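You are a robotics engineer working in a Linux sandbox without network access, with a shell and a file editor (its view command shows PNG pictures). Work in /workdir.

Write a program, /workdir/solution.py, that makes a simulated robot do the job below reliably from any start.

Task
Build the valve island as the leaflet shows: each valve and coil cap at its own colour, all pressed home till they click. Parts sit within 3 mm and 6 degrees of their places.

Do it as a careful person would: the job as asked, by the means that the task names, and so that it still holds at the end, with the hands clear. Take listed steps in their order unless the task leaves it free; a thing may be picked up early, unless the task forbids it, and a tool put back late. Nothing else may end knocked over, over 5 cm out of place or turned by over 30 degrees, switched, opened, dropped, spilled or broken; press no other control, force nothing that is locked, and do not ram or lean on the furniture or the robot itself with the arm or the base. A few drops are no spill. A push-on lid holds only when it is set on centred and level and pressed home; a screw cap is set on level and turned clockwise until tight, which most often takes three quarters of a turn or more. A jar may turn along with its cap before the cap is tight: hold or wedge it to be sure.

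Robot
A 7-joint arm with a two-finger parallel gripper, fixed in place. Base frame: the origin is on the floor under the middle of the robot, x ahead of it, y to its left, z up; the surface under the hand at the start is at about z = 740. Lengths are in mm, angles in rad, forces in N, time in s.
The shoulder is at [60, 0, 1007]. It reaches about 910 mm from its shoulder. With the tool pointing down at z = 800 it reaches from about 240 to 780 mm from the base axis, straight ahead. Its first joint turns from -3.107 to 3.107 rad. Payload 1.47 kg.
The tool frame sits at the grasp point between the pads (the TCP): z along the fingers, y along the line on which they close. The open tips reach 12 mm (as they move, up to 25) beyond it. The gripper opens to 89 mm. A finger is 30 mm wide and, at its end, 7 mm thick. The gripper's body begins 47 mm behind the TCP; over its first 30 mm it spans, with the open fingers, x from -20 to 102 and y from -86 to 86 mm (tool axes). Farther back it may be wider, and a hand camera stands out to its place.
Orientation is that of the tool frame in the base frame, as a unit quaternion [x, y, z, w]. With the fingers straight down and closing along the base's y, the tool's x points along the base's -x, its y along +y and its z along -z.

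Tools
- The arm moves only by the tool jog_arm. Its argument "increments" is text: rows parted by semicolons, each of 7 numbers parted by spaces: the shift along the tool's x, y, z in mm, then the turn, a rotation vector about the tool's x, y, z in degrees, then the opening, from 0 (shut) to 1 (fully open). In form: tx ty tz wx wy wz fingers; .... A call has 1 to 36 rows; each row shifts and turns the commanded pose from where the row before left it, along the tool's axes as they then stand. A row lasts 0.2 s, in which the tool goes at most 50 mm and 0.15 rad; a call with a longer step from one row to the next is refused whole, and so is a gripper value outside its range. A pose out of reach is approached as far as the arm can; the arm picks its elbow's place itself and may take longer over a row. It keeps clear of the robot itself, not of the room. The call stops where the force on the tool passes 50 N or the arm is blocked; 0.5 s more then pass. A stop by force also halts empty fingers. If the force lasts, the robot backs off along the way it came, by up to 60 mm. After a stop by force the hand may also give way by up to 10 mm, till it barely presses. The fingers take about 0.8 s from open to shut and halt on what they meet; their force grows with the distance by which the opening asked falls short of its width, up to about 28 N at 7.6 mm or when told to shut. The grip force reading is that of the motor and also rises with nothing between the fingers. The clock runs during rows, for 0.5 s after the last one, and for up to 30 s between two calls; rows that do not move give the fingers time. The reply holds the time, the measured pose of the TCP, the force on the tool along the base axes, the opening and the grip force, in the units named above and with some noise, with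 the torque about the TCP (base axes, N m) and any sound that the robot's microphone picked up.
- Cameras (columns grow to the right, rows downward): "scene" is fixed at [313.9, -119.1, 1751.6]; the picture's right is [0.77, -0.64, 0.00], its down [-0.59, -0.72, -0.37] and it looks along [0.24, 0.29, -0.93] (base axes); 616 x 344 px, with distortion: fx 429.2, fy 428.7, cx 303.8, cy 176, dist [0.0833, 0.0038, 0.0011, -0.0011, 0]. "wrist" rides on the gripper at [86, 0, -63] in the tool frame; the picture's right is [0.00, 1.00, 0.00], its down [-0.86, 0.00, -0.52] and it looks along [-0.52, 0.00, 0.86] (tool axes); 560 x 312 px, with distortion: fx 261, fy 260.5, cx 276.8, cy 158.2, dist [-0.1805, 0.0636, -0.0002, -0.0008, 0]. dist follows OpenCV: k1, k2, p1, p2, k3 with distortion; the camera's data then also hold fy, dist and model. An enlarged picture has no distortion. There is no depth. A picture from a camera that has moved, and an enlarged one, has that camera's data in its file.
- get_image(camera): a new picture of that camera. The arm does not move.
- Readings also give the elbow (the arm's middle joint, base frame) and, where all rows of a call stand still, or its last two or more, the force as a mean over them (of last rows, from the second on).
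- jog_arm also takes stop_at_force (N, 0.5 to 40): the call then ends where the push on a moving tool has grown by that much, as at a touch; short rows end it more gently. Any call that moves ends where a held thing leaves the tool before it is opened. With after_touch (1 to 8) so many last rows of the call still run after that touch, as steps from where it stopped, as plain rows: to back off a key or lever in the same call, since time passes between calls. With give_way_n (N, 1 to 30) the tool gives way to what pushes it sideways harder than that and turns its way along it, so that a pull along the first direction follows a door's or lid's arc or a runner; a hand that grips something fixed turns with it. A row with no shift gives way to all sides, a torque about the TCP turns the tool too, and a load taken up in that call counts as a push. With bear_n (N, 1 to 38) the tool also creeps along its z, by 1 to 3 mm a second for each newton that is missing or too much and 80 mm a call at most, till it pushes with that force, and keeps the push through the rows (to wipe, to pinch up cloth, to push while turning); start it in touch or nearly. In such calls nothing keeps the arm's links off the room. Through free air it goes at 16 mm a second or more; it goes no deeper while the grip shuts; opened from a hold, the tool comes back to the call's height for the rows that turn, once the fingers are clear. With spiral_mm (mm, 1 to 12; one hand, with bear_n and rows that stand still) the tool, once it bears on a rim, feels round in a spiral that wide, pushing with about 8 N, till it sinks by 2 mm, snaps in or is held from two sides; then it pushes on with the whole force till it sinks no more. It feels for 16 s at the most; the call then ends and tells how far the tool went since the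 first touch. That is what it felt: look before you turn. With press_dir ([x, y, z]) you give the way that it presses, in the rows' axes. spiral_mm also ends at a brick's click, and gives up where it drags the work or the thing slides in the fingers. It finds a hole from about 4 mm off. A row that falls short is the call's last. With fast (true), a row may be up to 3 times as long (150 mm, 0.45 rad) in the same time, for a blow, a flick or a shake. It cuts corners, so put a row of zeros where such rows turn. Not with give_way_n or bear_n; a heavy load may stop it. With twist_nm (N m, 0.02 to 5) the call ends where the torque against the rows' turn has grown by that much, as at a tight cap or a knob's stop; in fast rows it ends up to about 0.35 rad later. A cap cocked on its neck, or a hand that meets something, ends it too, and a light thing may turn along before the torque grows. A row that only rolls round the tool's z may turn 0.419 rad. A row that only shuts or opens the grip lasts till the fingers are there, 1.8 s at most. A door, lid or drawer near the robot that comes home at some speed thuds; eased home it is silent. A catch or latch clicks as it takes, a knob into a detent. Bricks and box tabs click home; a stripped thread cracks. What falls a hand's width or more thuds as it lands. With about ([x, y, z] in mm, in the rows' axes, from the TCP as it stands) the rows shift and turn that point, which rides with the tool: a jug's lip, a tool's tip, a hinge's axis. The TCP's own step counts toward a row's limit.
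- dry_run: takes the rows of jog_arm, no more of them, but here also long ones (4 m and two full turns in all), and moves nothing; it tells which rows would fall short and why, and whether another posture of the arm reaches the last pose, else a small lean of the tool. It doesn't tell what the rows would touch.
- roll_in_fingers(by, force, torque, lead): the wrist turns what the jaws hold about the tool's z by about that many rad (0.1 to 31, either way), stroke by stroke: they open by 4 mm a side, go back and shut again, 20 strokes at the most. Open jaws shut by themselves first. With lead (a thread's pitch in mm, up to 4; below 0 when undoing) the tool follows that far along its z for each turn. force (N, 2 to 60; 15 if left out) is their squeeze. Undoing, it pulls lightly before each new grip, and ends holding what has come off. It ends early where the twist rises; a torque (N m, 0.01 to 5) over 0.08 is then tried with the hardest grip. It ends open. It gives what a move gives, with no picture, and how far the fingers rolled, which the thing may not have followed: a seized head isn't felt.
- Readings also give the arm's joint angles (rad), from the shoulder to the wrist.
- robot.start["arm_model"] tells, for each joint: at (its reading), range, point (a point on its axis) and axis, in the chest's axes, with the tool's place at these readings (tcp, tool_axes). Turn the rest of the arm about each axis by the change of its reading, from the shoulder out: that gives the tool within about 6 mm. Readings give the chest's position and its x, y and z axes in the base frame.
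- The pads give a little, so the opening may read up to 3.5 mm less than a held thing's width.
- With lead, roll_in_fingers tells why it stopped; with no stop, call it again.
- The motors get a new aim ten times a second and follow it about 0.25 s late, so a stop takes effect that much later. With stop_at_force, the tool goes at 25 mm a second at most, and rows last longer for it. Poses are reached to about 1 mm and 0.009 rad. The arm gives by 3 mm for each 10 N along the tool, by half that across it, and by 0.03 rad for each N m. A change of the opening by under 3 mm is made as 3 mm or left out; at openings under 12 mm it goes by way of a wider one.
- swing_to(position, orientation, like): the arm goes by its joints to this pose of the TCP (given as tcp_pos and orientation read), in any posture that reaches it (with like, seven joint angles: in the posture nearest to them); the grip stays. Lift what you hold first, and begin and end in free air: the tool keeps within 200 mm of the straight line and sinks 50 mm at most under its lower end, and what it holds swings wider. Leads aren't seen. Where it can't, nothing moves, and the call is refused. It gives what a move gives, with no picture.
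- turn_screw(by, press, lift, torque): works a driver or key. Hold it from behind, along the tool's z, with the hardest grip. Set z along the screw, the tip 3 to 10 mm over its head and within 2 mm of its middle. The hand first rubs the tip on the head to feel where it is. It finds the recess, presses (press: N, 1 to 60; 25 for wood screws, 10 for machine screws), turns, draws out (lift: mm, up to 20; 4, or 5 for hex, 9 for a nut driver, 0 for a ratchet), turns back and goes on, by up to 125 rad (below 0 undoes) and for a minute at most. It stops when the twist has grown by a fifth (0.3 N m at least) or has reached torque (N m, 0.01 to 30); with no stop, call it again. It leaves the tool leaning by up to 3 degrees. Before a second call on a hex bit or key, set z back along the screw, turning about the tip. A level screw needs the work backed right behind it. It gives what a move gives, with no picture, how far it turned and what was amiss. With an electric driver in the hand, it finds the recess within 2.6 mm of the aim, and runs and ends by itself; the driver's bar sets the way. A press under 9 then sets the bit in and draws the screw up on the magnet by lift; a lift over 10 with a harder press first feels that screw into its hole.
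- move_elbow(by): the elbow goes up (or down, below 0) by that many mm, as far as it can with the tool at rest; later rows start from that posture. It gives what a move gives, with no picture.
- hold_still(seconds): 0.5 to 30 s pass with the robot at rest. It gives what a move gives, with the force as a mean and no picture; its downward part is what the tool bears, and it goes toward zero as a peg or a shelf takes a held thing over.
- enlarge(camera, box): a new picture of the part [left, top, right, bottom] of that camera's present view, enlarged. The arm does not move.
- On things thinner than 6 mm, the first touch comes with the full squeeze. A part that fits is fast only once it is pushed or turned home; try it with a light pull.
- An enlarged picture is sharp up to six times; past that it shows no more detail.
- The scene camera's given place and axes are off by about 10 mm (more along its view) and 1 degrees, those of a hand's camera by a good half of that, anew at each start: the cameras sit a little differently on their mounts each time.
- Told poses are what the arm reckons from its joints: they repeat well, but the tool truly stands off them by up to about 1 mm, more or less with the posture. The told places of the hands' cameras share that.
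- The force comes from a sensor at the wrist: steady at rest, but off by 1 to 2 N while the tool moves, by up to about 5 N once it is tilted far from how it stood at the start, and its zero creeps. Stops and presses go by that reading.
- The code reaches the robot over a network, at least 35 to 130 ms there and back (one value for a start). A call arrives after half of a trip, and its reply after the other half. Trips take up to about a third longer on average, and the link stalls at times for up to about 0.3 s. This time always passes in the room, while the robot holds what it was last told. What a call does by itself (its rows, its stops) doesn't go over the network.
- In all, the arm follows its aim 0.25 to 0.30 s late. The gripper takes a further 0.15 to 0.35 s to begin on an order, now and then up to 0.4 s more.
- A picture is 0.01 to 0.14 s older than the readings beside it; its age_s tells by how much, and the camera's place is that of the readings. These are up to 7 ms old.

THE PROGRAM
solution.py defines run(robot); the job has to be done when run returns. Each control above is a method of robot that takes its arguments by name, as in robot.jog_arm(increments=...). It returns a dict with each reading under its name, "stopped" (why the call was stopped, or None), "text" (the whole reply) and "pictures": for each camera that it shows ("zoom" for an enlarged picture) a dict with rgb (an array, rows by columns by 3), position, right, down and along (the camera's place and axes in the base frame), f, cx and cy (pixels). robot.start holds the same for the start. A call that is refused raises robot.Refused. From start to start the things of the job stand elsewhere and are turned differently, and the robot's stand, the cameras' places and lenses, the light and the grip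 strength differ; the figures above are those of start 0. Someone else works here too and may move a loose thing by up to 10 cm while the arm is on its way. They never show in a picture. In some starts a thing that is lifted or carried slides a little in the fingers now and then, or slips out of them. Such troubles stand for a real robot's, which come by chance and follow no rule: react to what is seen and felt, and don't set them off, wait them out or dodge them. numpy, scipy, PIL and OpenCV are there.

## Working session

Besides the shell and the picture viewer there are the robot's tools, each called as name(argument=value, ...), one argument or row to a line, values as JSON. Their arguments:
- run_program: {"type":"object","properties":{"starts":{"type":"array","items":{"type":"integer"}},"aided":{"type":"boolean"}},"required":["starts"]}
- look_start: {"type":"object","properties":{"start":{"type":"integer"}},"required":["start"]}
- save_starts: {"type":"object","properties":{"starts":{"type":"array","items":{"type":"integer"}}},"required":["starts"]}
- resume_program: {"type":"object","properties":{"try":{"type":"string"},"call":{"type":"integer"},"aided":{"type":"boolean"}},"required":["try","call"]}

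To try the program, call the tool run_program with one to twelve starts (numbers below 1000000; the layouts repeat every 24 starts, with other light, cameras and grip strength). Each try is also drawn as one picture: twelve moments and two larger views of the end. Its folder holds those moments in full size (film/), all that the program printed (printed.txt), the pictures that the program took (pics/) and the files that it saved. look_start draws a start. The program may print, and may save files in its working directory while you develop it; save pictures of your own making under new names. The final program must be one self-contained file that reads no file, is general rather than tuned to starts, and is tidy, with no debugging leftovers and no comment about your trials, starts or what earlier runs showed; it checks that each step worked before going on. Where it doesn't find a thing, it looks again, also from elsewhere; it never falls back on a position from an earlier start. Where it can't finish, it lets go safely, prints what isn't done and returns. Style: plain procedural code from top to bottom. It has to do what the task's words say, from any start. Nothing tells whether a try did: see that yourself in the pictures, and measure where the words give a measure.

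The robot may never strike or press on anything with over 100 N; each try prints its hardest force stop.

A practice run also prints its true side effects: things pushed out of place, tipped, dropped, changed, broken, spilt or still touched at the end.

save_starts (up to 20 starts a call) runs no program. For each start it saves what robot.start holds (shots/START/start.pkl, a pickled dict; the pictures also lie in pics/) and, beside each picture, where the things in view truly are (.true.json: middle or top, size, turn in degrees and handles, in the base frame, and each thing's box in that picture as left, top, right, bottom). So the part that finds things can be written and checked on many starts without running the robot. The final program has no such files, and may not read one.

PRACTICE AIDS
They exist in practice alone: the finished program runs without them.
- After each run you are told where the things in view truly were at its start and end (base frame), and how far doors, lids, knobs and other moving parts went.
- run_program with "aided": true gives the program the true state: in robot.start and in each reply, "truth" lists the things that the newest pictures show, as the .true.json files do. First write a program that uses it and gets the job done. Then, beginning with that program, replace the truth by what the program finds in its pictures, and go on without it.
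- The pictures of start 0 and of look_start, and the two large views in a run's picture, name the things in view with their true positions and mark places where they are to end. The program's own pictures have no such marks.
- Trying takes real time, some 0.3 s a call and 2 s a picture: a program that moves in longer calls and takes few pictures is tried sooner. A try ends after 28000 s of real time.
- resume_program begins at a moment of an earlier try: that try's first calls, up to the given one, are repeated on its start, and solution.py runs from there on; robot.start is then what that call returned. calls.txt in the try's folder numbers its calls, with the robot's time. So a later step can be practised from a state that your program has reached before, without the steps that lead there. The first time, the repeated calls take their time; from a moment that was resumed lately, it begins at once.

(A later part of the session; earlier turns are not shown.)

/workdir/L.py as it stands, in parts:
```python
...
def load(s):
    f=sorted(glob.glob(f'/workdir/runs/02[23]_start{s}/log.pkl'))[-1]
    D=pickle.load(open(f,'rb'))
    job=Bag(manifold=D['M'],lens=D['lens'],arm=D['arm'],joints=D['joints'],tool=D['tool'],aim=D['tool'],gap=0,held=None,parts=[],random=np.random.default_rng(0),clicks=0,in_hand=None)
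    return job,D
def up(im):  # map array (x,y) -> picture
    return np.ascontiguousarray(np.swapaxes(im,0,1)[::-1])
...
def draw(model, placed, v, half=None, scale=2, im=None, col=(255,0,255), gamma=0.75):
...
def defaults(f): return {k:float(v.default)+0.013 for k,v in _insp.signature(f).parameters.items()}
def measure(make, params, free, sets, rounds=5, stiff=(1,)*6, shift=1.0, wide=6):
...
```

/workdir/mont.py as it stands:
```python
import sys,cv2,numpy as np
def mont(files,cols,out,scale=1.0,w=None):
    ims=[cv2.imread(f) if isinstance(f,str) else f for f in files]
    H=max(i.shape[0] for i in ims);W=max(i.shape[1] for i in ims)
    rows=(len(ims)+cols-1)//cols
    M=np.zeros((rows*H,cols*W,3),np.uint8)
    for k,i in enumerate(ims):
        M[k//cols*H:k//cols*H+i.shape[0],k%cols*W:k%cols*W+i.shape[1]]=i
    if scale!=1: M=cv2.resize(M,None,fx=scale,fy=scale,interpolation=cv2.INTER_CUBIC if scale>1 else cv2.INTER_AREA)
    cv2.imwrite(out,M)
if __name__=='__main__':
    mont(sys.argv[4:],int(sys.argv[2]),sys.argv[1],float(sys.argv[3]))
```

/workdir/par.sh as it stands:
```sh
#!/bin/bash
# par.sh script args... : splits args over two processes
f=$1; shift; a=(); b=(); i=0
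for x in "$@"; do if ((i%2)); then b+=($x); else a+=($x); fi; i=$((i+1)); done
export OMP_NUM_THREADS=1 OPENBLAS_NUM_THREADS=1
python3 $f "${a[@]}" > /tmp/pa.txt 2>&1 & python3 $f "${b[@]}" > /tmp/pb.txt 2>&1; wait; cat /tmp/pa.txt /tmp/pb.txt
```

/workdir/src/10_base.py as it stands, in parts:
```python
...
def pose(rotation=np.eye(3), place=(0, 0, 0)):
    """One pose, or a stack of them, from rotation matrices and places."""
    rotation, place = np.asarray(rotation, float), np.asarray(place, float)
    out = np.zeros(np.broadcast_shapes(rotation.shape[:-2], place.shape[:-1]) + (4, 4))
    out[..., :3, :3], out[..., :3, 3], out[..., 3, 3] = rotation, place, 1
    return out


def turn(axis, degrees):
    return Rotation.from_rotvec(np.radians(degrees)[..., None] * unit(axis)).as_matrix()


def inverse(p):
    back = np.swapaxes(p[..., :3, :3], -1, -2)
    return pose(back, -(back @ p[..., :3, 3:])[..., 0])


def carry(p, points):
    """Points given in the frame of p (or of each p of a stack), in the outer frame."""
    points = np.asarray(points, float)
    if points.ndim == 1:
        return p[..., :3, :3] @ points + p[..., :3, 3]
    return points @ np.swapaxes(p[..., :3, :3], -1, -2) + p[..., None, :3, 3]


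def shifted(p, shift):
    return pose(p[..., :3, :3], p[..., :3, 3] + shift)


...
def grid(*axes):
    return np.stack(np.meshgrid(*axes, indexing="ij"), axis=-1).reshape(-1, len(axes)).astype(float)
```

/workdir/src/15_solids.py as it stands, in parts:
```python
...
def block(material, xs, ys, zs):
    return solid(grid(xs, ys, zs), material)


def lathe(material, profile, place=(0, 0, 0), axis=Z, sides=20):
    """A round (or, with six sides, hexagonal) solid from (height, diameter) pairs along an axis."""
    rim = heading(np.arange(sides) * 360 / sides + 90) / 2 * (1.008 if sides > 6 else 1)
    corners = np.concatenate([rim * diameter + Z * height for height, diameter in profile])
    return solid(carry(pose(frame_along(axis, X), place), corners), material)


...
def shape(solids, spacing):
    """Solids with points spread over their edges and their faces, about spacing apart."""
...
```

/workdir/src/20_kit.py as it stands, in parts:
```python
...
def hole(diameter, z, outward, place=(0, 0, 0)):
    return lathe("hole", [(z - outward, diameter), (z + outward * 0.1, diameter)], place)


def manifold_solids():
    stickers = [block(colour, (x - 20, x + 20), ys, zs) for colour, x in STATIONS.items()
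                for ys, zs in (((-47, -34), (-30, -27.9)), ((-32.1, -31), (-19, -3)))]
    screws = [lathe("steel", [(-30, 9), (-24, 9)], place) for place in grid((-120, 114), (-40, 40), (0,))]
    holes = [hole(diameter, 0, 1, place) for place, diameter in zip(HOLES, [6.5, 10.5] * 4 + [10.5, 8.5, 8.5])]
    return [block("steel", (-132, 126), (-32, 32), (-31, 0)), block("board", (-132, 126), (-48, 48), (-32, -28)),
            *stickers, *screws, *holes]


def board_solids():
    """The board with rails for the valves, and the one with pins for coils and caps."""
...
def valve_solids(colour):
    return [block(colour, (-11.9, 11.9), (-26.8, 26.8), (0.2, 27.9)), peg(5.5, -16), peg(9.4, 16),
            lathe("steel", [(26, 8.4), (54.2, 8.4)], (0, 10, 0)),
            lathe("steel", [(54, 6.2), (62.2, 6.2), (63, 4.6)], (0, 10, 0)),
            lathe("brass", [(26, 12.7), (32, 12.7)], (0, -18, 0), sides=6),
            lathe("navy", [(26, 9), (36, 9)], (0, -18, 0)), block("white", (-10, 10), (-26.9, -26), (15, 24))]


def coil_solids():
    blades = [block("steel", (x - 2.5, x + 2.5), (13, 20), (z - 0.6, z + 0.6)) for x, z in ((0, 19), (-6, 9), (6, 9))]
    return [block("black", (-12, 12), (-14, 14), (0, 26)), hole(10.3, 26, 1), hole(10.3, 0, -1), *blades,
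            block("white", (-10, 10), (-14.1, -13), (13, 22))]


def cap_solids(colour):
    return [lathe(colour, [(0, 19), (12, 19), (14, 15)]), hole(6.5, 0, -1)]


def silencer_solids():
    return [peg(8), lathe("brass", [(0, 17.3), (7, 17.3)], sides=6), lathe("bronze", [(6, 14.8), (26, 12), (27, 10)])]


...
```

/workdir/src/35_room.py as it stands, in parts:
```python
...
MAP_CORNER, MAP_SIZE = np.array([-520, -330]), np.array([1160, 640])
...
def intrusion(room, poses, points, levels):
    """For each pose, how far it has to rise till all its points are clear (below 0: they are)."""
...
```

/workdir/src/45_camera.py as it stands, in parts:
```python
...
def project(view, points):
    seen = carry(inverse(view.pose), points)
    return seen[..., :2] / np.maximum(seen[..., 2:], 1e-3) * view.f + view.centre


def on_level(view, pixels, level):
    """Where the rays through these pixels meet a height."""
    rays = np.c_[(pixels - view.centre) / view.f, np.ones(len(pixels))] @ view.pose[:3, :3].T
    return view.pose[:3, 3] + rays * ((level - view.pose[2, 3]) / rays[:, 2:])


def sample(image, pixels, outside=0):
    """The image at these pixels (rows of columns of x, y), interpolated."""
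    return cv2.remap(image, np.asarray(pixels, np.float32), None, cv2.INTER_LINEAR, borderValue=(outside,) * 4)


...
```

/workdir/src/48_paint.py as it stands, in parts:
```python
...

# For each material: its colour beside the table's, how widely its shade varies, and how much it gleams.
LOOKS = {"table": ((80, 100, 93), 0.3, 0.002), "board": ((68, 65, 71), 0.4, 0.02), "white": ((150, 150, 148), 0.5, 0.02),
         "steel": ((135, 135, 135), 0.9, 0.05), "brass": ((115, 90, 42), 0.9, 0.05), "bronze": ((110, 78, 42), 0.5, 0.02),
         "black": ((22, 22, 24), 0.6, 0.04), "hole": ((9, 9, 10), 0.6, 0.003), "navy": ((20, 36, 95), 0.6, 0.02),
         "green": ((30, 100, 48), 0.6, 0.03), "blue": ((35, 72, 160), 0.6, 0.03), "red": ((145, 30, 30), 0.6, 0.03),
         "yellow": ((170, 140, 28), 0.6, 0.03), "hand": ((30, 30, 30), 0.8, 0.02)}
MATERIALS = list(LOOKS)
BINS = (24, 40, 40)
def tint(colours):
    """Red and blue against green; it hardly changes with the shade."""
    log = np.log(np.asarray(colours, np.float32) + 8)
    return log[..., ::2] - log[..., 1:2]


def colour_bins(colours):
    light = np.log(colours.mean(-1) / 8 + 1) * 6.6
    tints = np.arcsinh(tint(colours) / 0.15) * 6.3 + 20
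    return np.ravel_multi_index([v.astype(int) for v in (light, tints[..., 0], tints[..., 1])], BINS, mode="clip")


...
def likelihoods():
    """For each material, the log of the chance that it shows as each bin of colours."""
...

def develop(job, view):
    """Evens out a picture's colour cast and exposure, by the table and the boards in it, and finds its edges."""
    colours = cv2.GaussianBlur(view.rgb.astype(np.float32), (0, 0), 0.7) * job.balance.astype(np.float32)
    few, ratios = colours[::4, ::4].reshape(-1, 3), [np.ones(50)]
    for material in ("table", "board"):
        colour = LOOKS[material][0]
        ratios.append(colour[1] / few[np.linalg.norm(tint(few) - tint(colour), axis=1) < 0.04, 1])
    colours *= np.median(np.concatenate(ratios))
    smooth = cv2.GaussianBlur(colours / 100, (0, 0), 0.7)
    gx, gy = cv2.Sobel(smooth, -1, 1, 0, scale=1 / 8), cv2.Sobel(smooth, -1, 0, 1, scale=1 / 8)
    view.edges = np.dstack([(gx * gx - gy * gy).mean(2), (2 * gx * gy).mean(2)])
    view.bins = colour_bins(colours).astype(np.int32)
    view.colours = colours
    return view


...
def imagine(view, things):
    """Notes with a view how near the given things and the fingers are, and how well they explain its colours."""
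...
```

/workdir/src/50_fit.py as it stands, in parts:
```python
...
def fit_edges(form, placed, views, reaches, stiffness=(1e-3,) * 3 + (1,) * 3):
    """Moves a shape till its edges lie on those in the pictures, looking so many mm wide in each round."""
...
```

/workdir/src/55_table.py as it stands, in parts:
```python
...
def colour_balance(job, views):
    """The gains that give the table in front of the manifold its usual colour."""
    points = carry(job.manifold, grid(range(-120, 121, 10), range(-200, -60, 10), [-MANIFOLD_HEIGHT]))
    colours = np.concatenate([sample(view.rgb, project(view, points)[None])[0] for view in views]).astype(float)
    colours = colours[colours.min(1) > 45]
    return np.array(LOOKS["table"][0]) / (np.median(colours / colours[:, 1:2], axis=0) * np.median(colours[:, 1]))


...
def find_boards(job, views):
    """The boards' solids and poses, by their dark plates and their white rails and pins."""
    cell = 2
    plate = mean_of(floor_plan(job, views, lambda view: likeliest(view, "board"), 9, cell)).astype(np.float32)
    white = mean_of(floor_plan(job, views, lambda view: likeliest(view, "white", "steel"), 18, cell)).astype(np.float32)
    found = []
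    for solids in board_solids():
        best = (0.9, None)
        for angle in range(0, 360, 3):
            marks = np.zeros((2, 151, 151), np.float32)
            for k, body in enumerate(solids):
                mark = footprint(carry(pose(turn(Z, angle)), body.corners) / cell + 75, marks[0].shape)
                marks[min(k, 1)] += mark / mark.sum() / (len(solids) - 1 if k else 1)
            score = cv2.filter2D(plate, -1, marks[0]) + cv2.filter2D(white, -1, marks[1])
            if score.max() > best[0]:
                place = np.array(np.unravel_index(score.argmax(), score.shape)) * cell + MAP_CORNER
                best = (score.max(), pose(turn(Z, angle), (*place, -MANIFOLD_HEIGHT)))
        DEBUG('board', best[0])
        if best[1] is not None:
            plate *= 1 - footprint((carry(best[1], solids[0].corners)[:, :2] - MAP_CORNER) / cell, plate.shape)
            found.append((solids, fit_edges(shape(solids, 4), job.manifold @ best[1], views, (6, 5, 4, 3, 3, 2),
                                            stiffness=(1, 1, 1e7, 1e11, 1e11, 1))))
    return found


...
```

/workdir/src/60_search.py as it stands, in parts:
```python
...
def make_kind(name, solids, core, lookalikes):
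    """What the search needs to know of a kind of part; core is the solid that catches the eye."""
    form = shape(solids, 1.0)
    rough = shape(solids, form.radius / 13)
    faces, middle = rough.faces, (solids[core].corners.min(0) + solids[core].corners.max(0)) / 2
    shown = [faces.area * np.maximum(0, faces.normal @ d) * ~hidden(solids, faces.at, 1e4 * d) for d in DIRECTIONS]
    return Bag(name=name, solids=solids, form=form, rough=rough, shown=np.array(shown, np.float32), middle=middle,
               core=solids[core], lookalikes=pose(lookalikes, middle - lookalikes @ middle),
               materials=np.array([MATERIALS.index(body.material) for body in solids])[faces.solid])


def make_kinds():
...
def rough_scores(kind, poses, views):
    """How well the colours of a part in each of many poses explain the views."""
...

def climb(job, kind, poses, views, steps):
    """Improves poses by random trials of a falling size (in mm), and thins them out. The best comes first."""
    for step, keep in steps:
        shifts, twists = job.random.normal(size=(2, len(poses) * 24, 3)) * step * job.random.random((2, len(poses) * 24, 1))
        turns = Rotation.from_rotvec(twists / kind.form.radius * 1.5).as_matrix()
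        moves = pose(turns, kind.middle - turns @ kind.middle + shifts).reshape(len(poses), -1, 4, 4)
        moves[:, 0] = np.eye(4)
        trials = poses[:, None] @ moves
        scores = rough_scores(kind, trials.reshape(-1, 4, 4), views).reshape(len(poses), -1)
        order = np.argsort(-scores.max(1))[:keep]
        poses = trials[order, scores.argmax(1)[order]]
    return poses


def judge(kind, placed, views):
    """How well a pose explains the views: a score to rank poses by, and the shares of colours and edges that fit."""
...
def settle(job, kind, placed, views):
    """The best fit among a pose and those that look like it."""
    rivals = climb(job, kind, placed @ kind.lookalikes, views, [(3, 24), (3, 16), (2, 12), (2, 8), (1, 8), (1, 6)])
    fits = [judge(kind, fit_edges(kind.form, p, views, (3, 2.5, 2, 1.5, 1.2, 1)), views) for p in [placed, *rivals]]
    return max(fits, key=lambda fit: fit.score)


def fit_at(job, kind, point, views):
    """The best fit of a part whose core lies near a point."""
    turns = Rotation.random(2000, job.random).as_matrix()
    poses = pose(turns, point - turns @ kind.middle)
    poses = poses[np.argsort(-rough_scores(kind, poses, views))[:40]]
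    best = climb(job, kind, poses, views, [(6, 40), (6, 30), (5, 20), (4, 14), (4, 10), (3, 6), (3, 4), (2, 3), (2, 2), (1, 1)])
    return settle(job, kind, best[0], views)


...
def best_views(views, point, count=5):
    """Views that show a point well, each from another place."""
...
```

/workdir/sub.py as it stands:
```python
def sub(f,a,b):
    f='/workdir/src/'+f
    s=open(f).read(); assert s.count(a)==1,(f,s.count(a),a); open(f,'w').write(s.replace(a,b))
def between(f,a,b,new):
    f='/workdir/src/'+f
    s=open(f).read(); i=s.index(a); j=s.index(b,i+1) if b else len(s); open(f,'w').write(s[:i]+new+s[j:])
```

```bash
cd /workdir && cat > t1.py <<'E'
from L import *
import copy,L
L.DEBUG=lambda *a:None
MS=manifold_solids(); BS=board_solids()
def coil(w=12,l=14,h=26,d=10.3,bw=2.5,bl=20,bt=.6,z1=19,z2=9,bx=6,lw=10,l0=13,l1=22):
    blades = [block("steel", (x - bw, x + bw), (13, bl), (z - bt, z + bt)) for x, z in ((0, z1), (-bx, z2), (bx, z2))]
    return shape([block("black", (-w, w), (-l, l), (0, h)), hole(d, h, 1), *blades, block("white", (-lw, lw), (-l-.1, -13), (l0, l1))],1)
def cap(d=19,h1=12,h=14,d2=15.5): return shape([lathe('red',[(0,d),(h1,d),(h,d2)])],1)
sc=[];sp=[]
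for s in range(0,24,2):
    job,D=load(s); F=pickle.load(open(f'fits/{s}.pkl','rb')); job.balance=F['balance']
    V=D['tiles']+D['cal'][:4]
    for v in V:
        v.pose=v.told@job.lens.error
        imagine(develop(job,v),[(MS,job.manifold)]); del v.colours,v.explained,v.materials
    seen=set()
    for t in D['truth']:
        key=(t['name'],round(t['centre'][0]/10),round(t['centre'][1]/10))
        if t['tilt']>0 or key in seen: continue
        seen.add(key)
        R=turn(Z,t['yaw']); c=np.array([*t['centre'][:2],t['foot_top_z'][0]+job.manifold[2,3]-772])
        if t['name']=='solenoid coil':
            if not sc: print(t)
            sc.append([pose(R,c-R@[0,3,0]),[copy.copy(v) for v in best_views(V,c+13*Z)]])
        if 'coil cap' in t['name']:
            if not sp: print(t)
            sp.append([pose(R,c),[copy.copy(v) for v in best_views(V,c+7*Z)]])
ims=[]
for f,sets in ((coil,sc),(cap,sp)):
    P=defaults(f); m=measure(f,P,list(P),sets[:36],rounds=6,stiff=(1,1,1e4,1e9,1e9,1e3),shift=100,wide=4)
    for s in sets[:36:2]:
        v=s[1][0]; ims.append(draw(m,s[0],v,90,scale=180/(2.2*m.radius*v.f/np.linalg.norm(v.pose[:3,3]-s[0][:3,3]))))
mont(ims,9,'v/a.png')
E
time python3 t1.py
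```

```text
{'name': 'solenoid coil', 'centre': [674.0, -2.0, 753.0], 'size': [24.0, 28.0, 26.0], 'yaw': 163.0, 'tilt': 0, 'foot_top_z': [740.0, 766.0]}
{'name': 'green coil cap', 'centre': [525.0, -98.0, 756.0], 'size': [19.0, 19.0, 14.0], 'yaw': -82.0, 'tilt': 0, 'foot_top_z': [749.0, 763.0]}
{'w': 11.86, 'l': 14.03, 'h': 25.8, 'd': 9.41, 'bw': 2.35, 'bl': 19.44, 'bt': 0.0, 'z1': 18.73, 'z2': 9.75, 'bx': 6.06, 'lw': 10.23, 'l0': 9.09, 'l1': 19.4}
{'d': 18.73, 'h1': 10.66, 'h': 14.41, 'd2': 15.73}
real	0m9.427s
user	0m9.212s
sys	0m0.480s
```

View /workdir/v/a.png

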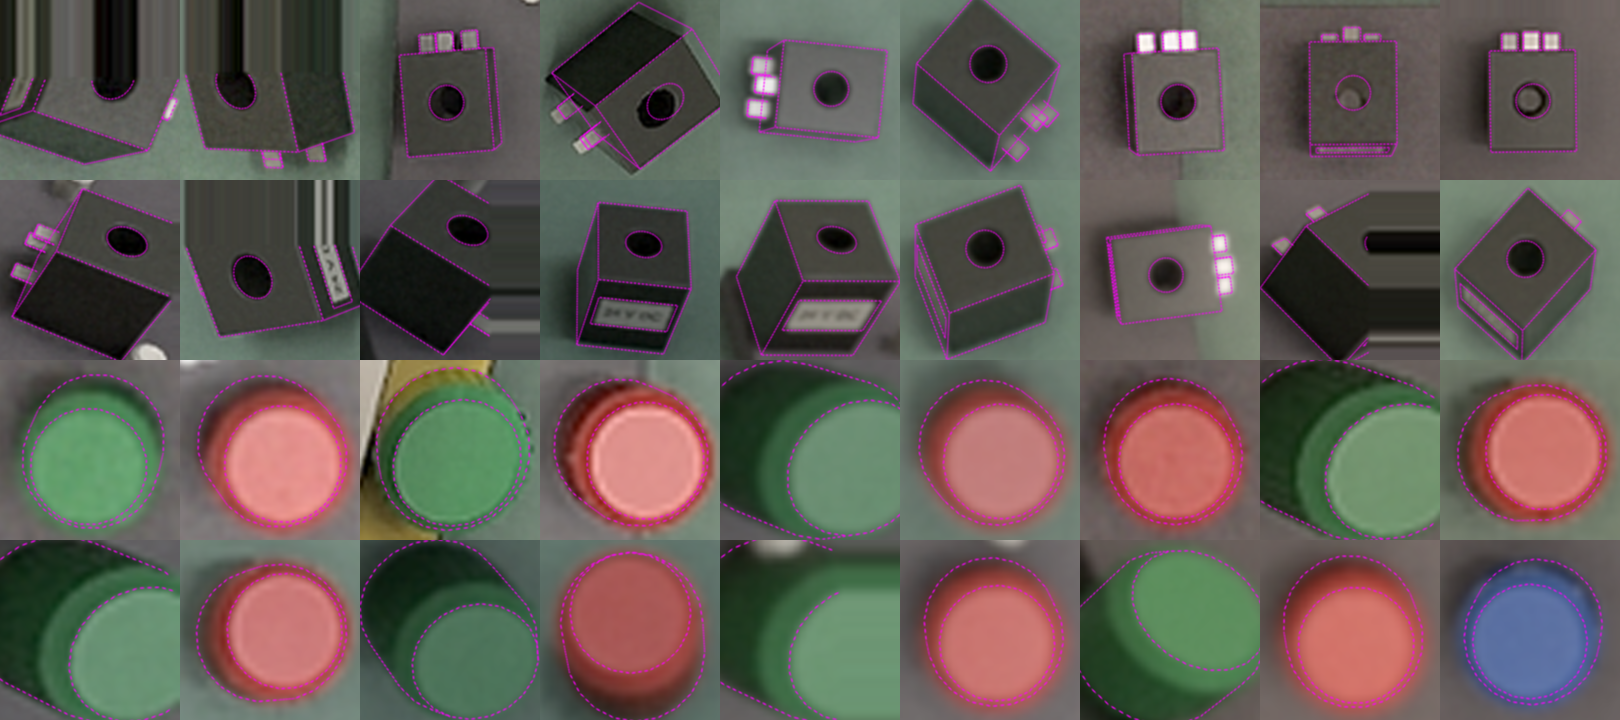

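```bash
cd /workdir && python3 - <<'E'
from sub import *
between('20_kit.py','def coil_solids','def silencer_solids','''def coil_solids():
    blades = [block("steel", (x - 2.3, x + 2.3), (13, 19.5), (z - 0.4, z + 0.4)) for x, z in ((0, 19), (-6, 10), (6, 10))]
    return [block("black", (-12, 12), (-14, 14), (0, 26)), hole(9.6, 26, 1), hole(9.6, 0, -1), *blades,
            block("white", (-10, 10), (-14.1, -13), (9.3, 19))]


def cap_solids(colour):
    return [lathe(colour, [(0, 18.8), (11, 18.8), (14, 15.6)]), hole(6.5, 0, -1)]


''')
sub('50_fit.py','< 0.85','< 0.9')
E
cat > t1.py <<'E'
from L import *
import copy,L
L.DEBUG=lambda *a:None
MS=manifold_solids(); BS=board_solids(); K=make_kinds()
PX={m:[] for m in MATERIALS}
for s in range(24):
    job,D=load(s); F=pickle.load(open(f'fits/{s}.pkl','rb')); job.balance=F['balance']
    V=D['tiles']+D['cal'][:4]
    fix=[(MS,job.manifold)]+list(zip(BS,F['boards']))
    for v in V:
        v.pose=v.told@job.lens.error
        imagine(develop(job,v),fix)
    seen=set(); things=[]; every=[]
    for t in D['truth']:
        key=(t['name'],round(t['centre'][0]/10),round(t['centre'][1]/10))
        if key in seen: continue
        seen.add(key)
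        if max(t['size'])<80: every.append(np.array(t['centre']))
        if t['tilt']>0: continue
        R=turn(Z,t['yaw']); c=np.array([*t['centre'][:2],t['foot_top_z'][0]+job.manifold[2,3]-772])
        n='coil' if t['name']=='solenoid coil' else t['name'].replace('coil ','') if 'coil cap' in t['name'] else None
        if n: things.append((K[n].solids,fit_edges(K[n].form,pose(R,c),best_views(V,c+10*Z),(2,1.5,1),stiffness=(1,1,1e4,1e9,1e9,1e3))))
    for p in F['parts']:
        if p.name!='coil' and 'cap' not in p.name and 0<=p.e<4.5 and abs(p.dt)<6 and abs(p.dy)<6: things.append((K[p.name].solids,p.pose))
    for v in V:
        imagine(v,fix); m0=v.materials.copy(); n0=v.nearness.copy()
        h,w=m0.shape; uv=grid(range(h),range(w))[:,::-1]
        g=carry(inverse(job.manifold),on_level(v,uv,740)).reshape(h,w,3)
        zone=(np.abs(g[...,0])<385)&(g[...,1]<150)&(g[...,1]>-300)
        busy=np.zeros((h,w),np.uint8)
        for c in every:
            z=carry(inverse(v.pose),c)[2]
            if z>0: cv2.circle(busy,tuple(project(v,c).clip(-9999,9999).astype(int).tolist()),int(45*v.f/z),1,-1)
        imagine(v,fix+things); part=v.nearness>n0
        for i,m in enumerate(MATERIALS):
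            mask=cv2.erode((v.materials==i).astype(np.uint8),np.ones((3,3),np.uint8))>0
            if m=='table': mask&=zone&(busy==0)
            elif m=='board': mask&=busy==0
            elif m=='white': mask&=part|(busy==0)
            elif m=='hand': pass
            else: mask&=part
            px=v.colours[mask]
            if len(px)>1500 and m in('table','board','hand'): px=px[job.random.choice(len(px),1500,replace=False)]
            PX[m].append(px)
        PX.setdefault('metal',[]).append(v.colours[(v.materials==3)&~part&(busy==0)][::20])
        PX.setdefault('label',[]).append(v.colours[(v.materials==2)&part])
PX={m:np.concatenate(p) for m,p in PX.items()}
pickle.dump(PX,open('fits/px.pkl','wb'))
ims=[]
for m,p in PX.items():
    print(m,len(p),np.percentile(p,[5,50,95],axis=0).round().astype(int).tolist())
    H=np.bincount(colour_bins(p),minlength=np.prod(BINS)).reshape(BINS).astype(float)
    rows=[]
    for T in (H,np.exp(likelihoods()[MATERIALS.index(m if m in MATERIALS else 'steel')]).reshape(BINS)):
        a=[T.sum(0),T.sum(2),T.sum(1)]; a=np.concatenate([(x/x.max())**.4 for x in a]); rows.append(a)
    im=cv2.applyColorMap(cv2.resize((np.concatenate(rows,1)*255).astype(np.uint8),None,fx=3,fy=3,interpolation=0),cv2.COLORMAP_INFERNO)
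    cv2.putText(im,m,(2,14),0,.5,(255,255,255)); im[:,-1]=255; ims.append(im)
mont(ims,6,'v/a.png')
E
time python3 t1.py
```

```text
table 1008000 [[64, 80, 74], [79, 99, 91], [92, 115, 107]]
board 873327 [[38, 36, 37], [69, 65, 70], [83, 80, 87]]
white 513218 [[52, 50, 46], [150, 147, 145], [210, 207, 207]]
steel 123618 [[61, 64, 52], [148, 146, 140], [229, 232, 244]]
brass 127255 [[47, 42, 21], [105, 89, 56], [202, 187, 152]]
bronze 111893 [[53, 42, 23], [105, 79, 49], [134, 101, 64]]
black 632917 [[8, 7, 6], [38, 38, 36], [73, 74, 78]]
hole 30237 [[1, 1, 0], [5, 5, 4], [34, 33, 31]]
navy 16019 [[13, 18, 35], [35, 41, 70], [68, 70, 103]]
green 267401 [[15, 37, 20], [43, 96, 57], [73, 123, 89]]
blue 395584 [[13, 22, 41], [43, 68, 131], [73, 97, 167]]
red 187358 [[54, 16, 11], [139, 43, 37], [161, 74, 76]]
yellow 404172 [[63, 54, 15], [166, 140, 42], [211, 183, 86]]
hand 574487 [[18, 19, 17], [30, 31, 30], [83, 102, 96]]
metal 322188 [[97, 92, 87], [140, 132, 125], [277, 287, 313]]
label 45048 [[31, 34, 24], [66, 66, 60], [109, 106, 102]]
real	0m34.600s
user	0m51.755s
sys	0m0.961s
```

View /workdir/v/a.png

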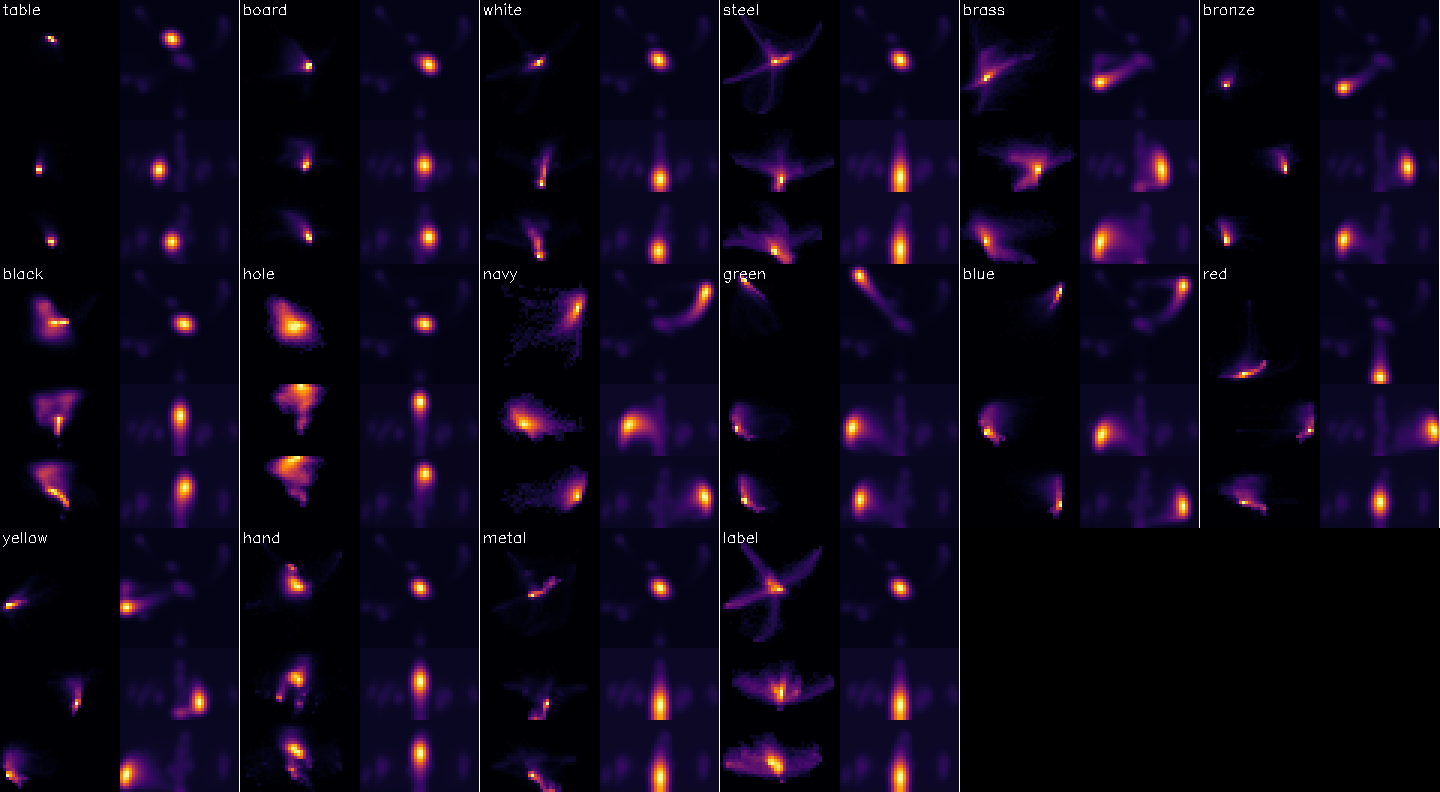

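```bash
cd /workdir && python3 - <<'E'
s=open('t1.py').read()
s=s.replace("if max(t['size'])<80: every.append(np.array(t['centre']))","if max(t['size'])<80: every.append(np.array(t['centre']))")
s=s.replace("""        for c in every:
            z=""","""        mids=np.array([carry(p,np.concatenate([b.corners for b in so]).mean(0)) for so,p in things])
        for c in every:
            if np.linalg.norm(mids-c,axis=1).min()<16: continue
            z=""")
s=s.replace("            px=v.colours[mask]\n","""            px=v.colours[mask]
            if m in('table','board'):
                ring=ndimage.maximum_filter(v.nearness>0 if m=='table' else part,15)&~ndimage.maximum_filter(part,5)&mask
                r=v.colours[ring]
                if len(r): PX[m].append(r[job.random.choice(len(r),min(len(r),1500),replace=False)])
""")
s=s.replace("(busy==0)][::20])","(busy==0)][::20]); PX['metal'].append(v.colours[(v.materials==3)&~part&(busy==0)&(v.colours.mean(2)<90)][::6])")
s=s[:s.index('ims=[]')]
open('t1.py','w').write(s)
E
python3 t1.py; cat > em.py <<'E'
from L import *
PX=pickle.load(open('fits/px.pkl','rb')); rng=np.random.default_rng(0)
def feat(c): return np.c_[np.log(c.mean(-1)/8+1)*6.6,np.arcsinh(tint(c)/0.15)*6.3+20]
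def unfeat(f):
    t=np.sinh((f[1:]-20)/6.3)*.15; r=np.exp([t[0],0,t[1]]); return r/r.mean()*np.exp(f[0]/6.6)*8-8
for m,p in PX.items():
    f=feat(p[rng.choice(len(p),20000)]); best=None
    for rep in range(6):
        mu=f[rng.choice(len(f),3)]; sl=np.full(3,2.);st=np.full(3,2.)
        for it in range(60):
            d=f[:,None]-mu; l=np.exp(-.5*(d[...,0]**2/sl**2+(d[...,1:]**2).sum(-1)/st**2))/(sl*st**2*15.75)/3
            tot=l.sum(1,keepdims=True)+3e-6; r=l/tot; r*=(tot**-0.25); n=r.sum(0)
            mu=r.T@f/n[:,None]; sl=np.sqrt((r*d[...,0]**2).sum(0)/n+.3); st=np.sqrt((r*(d[...,1:]**2).mean(-1)).sum(0)/n+.15)
        ll=np.log(tot).mean()
        if best is None or ll>best[0]: best=(ll,mu,sl,st)
    ll,mu,sl,st=best; o=np.argsort(mu[:,0])
    print(f'    "{m}": ('+', '.join('({}, {}, {}, {:.1f}, {:.1f})'.format(*unfeat(mu[k]).round().astype(int),sl[k],st[k]) for k in o)+'),')
E
python3 em.py
```

```text
    "table": ((52, 64, 58, 2.3, 1.5), (76, 95, 87, 1.0, 0.6), (77, 95, 89, 1.0, 0.6)),
    "board": ((34, 32, 32, 2.7, 2.7), (54, 51, 54, 1.5, 1.0), (70, 67, 73, 1.0, 0.7)),
    "white": ((55, 52, 49, 2.4, 1.8), (107, 104, 102, 1.7, 0.7), (185, 182, 182, 1.0, 0.7)),
    "steel": ((87, 86, 74, 2.0, 6.1), (144, 142, 136, 1.3, 1.0), (148, 150, 156, 3.5, 1.3)),
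    "brass": ((60, 54, 32, 1.8, 4.1), (110, 93, 58, 1.6, 1.1), (160, 150, 122, 2.2, 2.5)),
    "bronze": ((58, 47, 28, 2.1, 2.3), (87, 67, 42, 1.5, 1.0), (112, 84, 52, 1.0, 0.6)),
    "black": ((13, 13, 11, 2.1, 3.4), (38, 39, 37, 1.2, 1.9), (61, 61, 63, 1.5, 0.9)),
    "hole": ((3, 2, 2, 1.1, 2.4), (7, 8, 6, 1.8, 2.8), (16, 16, 15, 3.9, 2.0)),
    "navy": ((22, 28, 54, 2.4, 1.7), (46, 47, 64, 2.4, 4.2), (40, 45, 75, 1.6, 1.5)),
    "green": ((22, 52, 28, 2.2, 1.1), (54, 85, 62, 3.0, 1.8), (44, 98, 59, 1.0, 0.7)),
    "blue": ((19, 29, 52, 2.2, 2.3), (40, 65, 125, 1.3, 0.7), (61, 83, 142, 1.5, 1.1)),
    "red": ((70, 22, 18, 2.1, 2.5), (137, 42, 36, 1.0, 0.9), (141, 61, 60, 1.4, 1.6)),
    "yellow": ((72, 62, 21, 2.0, 1.9), (158, 134, 40, 1.3, 0.6), (183, 159, 72, 1.4, 1.1)),
    "hand": ((23, 24, 22, 1.7, 1.7), (32, 33, 32, 1.3, 1.3), (75, 84, 80, 2.4, 2.8)),
    "metal": ((59, 58, 53, 1.7, 6.0), (132, 125, 119, 1.2, 1.0), (232, 235, 251, 1.5, 1.6)),
    "label": ((53, 54, 49, 2.4, 1.8), (64, 63, 52, 2.1, 8.0), (74, 73, 72, 1.8, 1.2)),
```

```bash
cd /workdir && python3 - <<'E'
from sub import *
between('48_paint.py','# For each material: its colour','MATERIALS =','''# Each material shows in three tones, from shaded to lit. A tone is red, green and blue (on a scale where the
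# table is TABLE_COLOUR), then the spread of its lightness and of its tint, in bins.
TABLE_COLOUR, BOARD_COLOUR = (80, 100, 93), (70, 67, 73)
TONES = {
    "table": ((52, 64, 58, 2.3, 1.5), (74, 93, 85, 1.2, 0.8), (80, 100, 93, 1.0, 0.6)),
    "board": ((34, 32, 32, 2.7, 2.7), (54, 51, 54, 1.5, 1.0), (70, 67, 73, 1.0, 0.7)),
    "alloy": ((59, 58, 53, 2.0, 5.0), (132, 125, 119, 1.6, 1.0), (232, 235, 251, 1.8, 1.6)),
    "white": ((55, 52, 49, 2.4, 1.8), (107, 104, 102, 1.7, 0.7), (185, 182, 182, 1.0, 0.7)),
    "label": ((53, 54, 49, 2.4, 1.8), (64, 63, 52, 2.1, 6.0), (90, 89, 88, 2.6, 1.2)),
    "steel": ((87, 86, 74, 2.0, 6.0), (144, 142, 136, 1.3, 1.0), (148, 150, 156, 3.5, 1.3)),
    "brass": ((60, 54, 32, 1.8, 4.1), (110, 93, 58, 1.6, 1.1), (160, 150, 122, 2.2, 2.5)),
    "bronze": ((58, 47, 28, 2.1, 2.3), (87, 67, 42, 1.5, 1.0), (112, 84, 52, 1.0, 0.6)),
    "black": ((13, 13, 11, 2.1, 3.4), (38, 39, 37, 1.2, 1.9), (61, 61, 63, 1.5, 0.9)),
    "hole": ((3, 2, 2, 1.1, 2.4), (7, 8, 6, 1.8, 2.8), (16, 16, 15, 3.9, 2.0)),
    "navy": ((22, 28, 54, 2.4, 1.7), (46, 47, 64, 2.4, 4.2), (40, 48, 90, 1.8, 1.5)),
    "green": ((22, 52, 28, 2.2, 1.1), (62, 105, 74, 3.0, 1.6), (44, 98, 59, 1.2, 0.8)),
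    "blue": ((19, 29, 52, 2.2, 2.3), (40, 65, 125, 1.3, 0.7), (61, 83, 142, 1.7, 1.3)),
    "red": ((70, 22, 18, 2.1, 2.5), (137, 42, 36, 1.2, 0.9), (141, 61, 60, 1.6, 1.7)),
    "yellow": ((72, 62, 21, 2.0, 1.9), (158, 134, 40, 1.3, 0.6), (183, 159, 72, 1.6, 1.3)),
    "hand": ((23, 24, 22, 1.7, 1.7), (32, 33, 32, 1.3, 1.3), (75, 84, 80, 2.4, 2.8))}
''')
sub('48_paint.py','list(LOOKS)','list(TONES)')
between('48_paint.py','def colour_bins','def develop','''def colour_coordinates(colours):
    tints = np.arcsinh(tint(colours) / 0.15) * 6.3 + 20
    return np.log(np.mean(colours, axis=-1) / 8 + 1) * 6.6, tints[..., 0], tints[..., 1]


@cache
def likelihoods():
    """For each material, the log of the chance that it shows as each bin of colours."""
    bins, tables = grid(*map(range, BINS)) + 0.5, np.zeros((len(TONES), np.prod(BINS)))
    for table, tones in zip(tables, TONES.values()):
        for *colour, light, hue in tones:
            bell = np.exp(-0.5 * (((bins - colour_coordinates(colour)) / [light, hue, hue]) ** 2).sum(1))
            table += bell / bell.sum() / len(tones)
    return np.log(tables + 0.03 * (tables.mean(0) + 1 / len(bins))).astype(np.float32)


''')
sub('48_paint.py','''    for material in ("table", "board"):
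        colour = LOOKS[material][0]
''','''    for colour in (TABLE_COLOUR, BOARD_COLOUR):
''')
sub('48_paint.py','colour_bins(colours).astype(np.int32)','np.ravel_multi_index([v.astype(int) for v in colour_coordinates(colours)], BINS, "clip").astype(np.int32)')
sub('55_table.py','np.array(LOOKS["table"][0])','np.array(TABLE_COLOUR)')
sub('55_table.py','"white", "steel"','"white", "steel", "alloy"')
sub('20_kit.py','[block("steel", (-132','[block("alloy", (-132')
sub('20_kit.py','block("white", (-10, 10), (-26.9','block("label", (-10, 10), (-26.9')
sub('20_kit.py','block("white", (-10, 10), (-14.1','block("label", (-10, 10), (-14.1')
sub('60_search.py','''def climb(''','''def raised(job, kind, poses):
    """Poses lifted out of the table and the plates on it, where they sink in."""
    return shifted(poses, np.maximum(0, intrusion(job.ground, poses, kind.hull, 0) - 1)[:, None] * Z)


def climb(''')
sub('60_search.py','''        trials = poses[:, None] @ moves
        scores = rough_scores(kind, trials.reshape(-1, 4, 4), views).reshape(len(poses), -1)
''','''        trials = raised(job, kind, (poses[:, None] @ moves).reshape(-1, 4, 4)).reshape(moves.shape)
        scores = rough_scores(kind, trials.reshape(-1, 4, 4), views).reshape(len(poses), -1)
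''')
sub('60_search.py','poses = pose(turns, point - turns @ kind.middle)','poses = raised(job, kind, pose(turns, point - turns @ kind.middle))')
sub('60_search.py','''    fits = [judge(kind, fit_edges(kind.form, p, views, (3, 2.5, 2, 1.5, 1.2, 1)), views) for p in [placed, *rivals]]
''','''    fitted = np.array([fit_edges(kind.form, p, views, (3, 2.5, 2, 1.5, 1.2, 1)) for p in [placed, *rivals]])
    fits = [judge(kind, p, views) for p in raised(job, kind, fitted)]
''')
sub('60_search.py','core=solids[core],','core=solids[core], hull=form.corners[ConvexHull(form.corners).vertices],')
s=open('survey_test.py').read()
s=s.replace("    pts=","    job.ground=Bag(layers=ndimage.grey_opening(H,25)[None],to_cells=shifted(inverse(job.manifold), [*(0.5 - MAP_CORNER), 0]))\n    pts=")
open('survey_test.py','w').write(s)
E
time ./par.sh survey_test.py $(seq 0 23) | sort -n
```

```text
0: 16s
1: [yellow cap e2 tilt 42/85 dy0 c0.98 e0.50] 18s
2: [coil e118 tilt 95/0 dy0 c0.99 e0.17] 18s
3: [elbow e4 tilt 102/94 dy-115 c0.84 e0.33] [green cap e1 tilt 17/0 dy0 c0.96 e0.45] [red cap e1 tilt 18/0 dy0 c0.97 e0.58] 17s
4: [elbow e440 tilt 156/180 dy-54 c1.00 e0.16] [yellow cap e2 tilt 18/85 dy0 c0.93 e0.54] 17s
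5: [coil e129 tilt 80/0 dy-170 c1.00 e0.19] 16s
6: [coil e103 tilt 156/0 dy-15 c1.00 e0.16] [green cap e2 tilt 46/138 dy0 c0.83 e0.34] [blue cap e2 tilt 19/0 dy0 c0.97 e0.54] 16s
7: [coil e4 tilt 1/0 dy-0 c0.79 e0.61] [coil e4 tilt 1/0 dy0 c0.89 e0.64] [blue cap e2 tilt 21/0 dy0 c0.95 e0.53] [red cap e2 tilt 18/0 dy0 c0.98 e0.51] 15s
8: [coil e4 tilt 89/90 dy0 c0.88 e0.56] [coil e132 tilt 84/0 dy0 c0.98 e0.19] [elbow e447 tilt 110/180 dy0 c1.00 e0.17] [yellow cap e2 tilt 15/0 dy0 c0.98 e0.61] 16s
9: [coil e3 tilt 179/0 dy180 c0.79 e0.55] [red cap e2 tilt 17/0 dy0 c0.99 e0.51] 15s
10: 15s
11: 15s
12: [coil e155 tilt 170/0 dy56 c1.00 e0.13] [elbow e524 tilt 143/180 dy58 c1.00 e0.15] [blue cap e1 tilt 15/0 dy0 c0.98 e0.54] 15s
13: [coil e5 tilt 3/0 dy2 c0.88 e0.61] [coil e48 tilt 95/0 dy0 c1.00 e0.13] 15s
14: [green valve e489 tilt 83/0 dy-97 c0.20 e0.12] [blue valve e649 tilt 101/0 dy0 c0.42 e0.11] [red valve e521 tilt 95/0 dy-41 c0.29 e0.10] [coil e3 tilt 178/0 dy-180 c0.92 e0.53] [coil e2 tilt 119/27 dy-174 c0.85 e0.47] [green cap e519 tilt 14/0 dy0 c1.00 e0.15] [blue cap e3 tilt 100/0 dy0 c0.93 e0.34] [red cap e154 tilt 10/0 dy0 c0.84 e0.52] 13s
15: [coil e5 tilt 1/0 dy-1 c0.82 e0.67] [coil e4 tilt 0/0 dy-0 c0.86 e0.63] [coil e2 tilt 95/0 dy0 c0.88 e0.56] 14s
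16: [coil e88 tilt 46/90 dy61 c0.98 e0.19] 15s
17: [coil e84 tilt 16/0 dy32 c0.99 e0.15] 15s
18: [coil e643 tilt 114/0 dy-173 c1.00 e0.19] [yellow cap e2 tilt 14/0 dy0 c0.92 e0.57] 14s
19: 15s
20: 14s
21: [green valve e23 tilt 85/63 dy0 c0.81 e0.28] [coil e147 tilt 84/0 dy0 c0.99 e0.13] [elbow e515 tilt 139/180 dy15 c0.99 e0.18] 15s
22: [green valve e358 tilt 96/90 dy3 c0.23 e0.21] green cap MISSING; [blue cap e3 tilt 23/0 dy0 c0.92 e0.53] 14s
23: [coil e146 tilt 19/0 dy30 c0.99 e0.17] [green cap e7 tilt 112/180 dy0 c0.71 e0.40] [red cap e2 tilt 17/0 dy0 c0.97 e0.55] 14s
real	3m6.445s
user	6m4.565s
sys	0m3.355s
```

```bash
cd /workdir && cat > t2.py <<'E'
from L import *
K=make_kinds(); ims=[]
for s in map(int,sys.argv[1:]):
    job,D=load(s); F=pickle.load(open(f'fits/{s}.pkl','rb')); job.balance=F['balance']
    x,y=np.indices(MAP_SIZE)+MAP_CORNER[:,None,None]
    P=carry(job.manifold,np.c_[x.ravel(),y.ravel(),np.full(x.size,-20)]).reshape(*MAP_SIZE,3)
    best=np.full(MAP_SIZE,1e9); out=np.zeros((*MAP_SIZE,3),np.uint8)
    for v in D['tiles']:
        imagine(develop(job,v),[])
        uv=project(v,P.reshape(-1,3)).reshape(*MAP_SIZE,2)
        ok=sample((v.materials==0).astype(np.float32),uv)>0.99
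        d=np.linalg.norm(P[...,:2]-v.pose[:2,3],axis=2)+0.02*np.linalg.norm(uv-v.centre,axis=2)
        m=ok&(d<best); best[m]=d[m]; out[m]=sample(v.colours.clip(0,255).astype(np.uint8),uv)[m]
    out[F['foreign']>0,0]//=2
    im=up(out[...,::-1])
    for p in F['parts']:
        c=carry(inverse(job.manifold),carry(p.pose,K[p.name].form.middle)); q=(int(c[0]-MAP_CORNER[0]),int(MAP_SIZE[1]-(c[1]-MAP_CORNER[1])))
        cv2.circle(im,q,22,(0,0,255) if p.e>6 else (0,255,0),1); cv2.putText(im,f'{p.name[:7]} {c[2]:.0f}',q,0,.45,(0,255,255))
    cv2.putText(im,str(s),(5,30),0,1,(0,0,255),2); ims.append(im)
mont(ims,2,'v/a.png',0.8)
E
python3 t2.py 14 22 21 12
```

```text
(no output)
```

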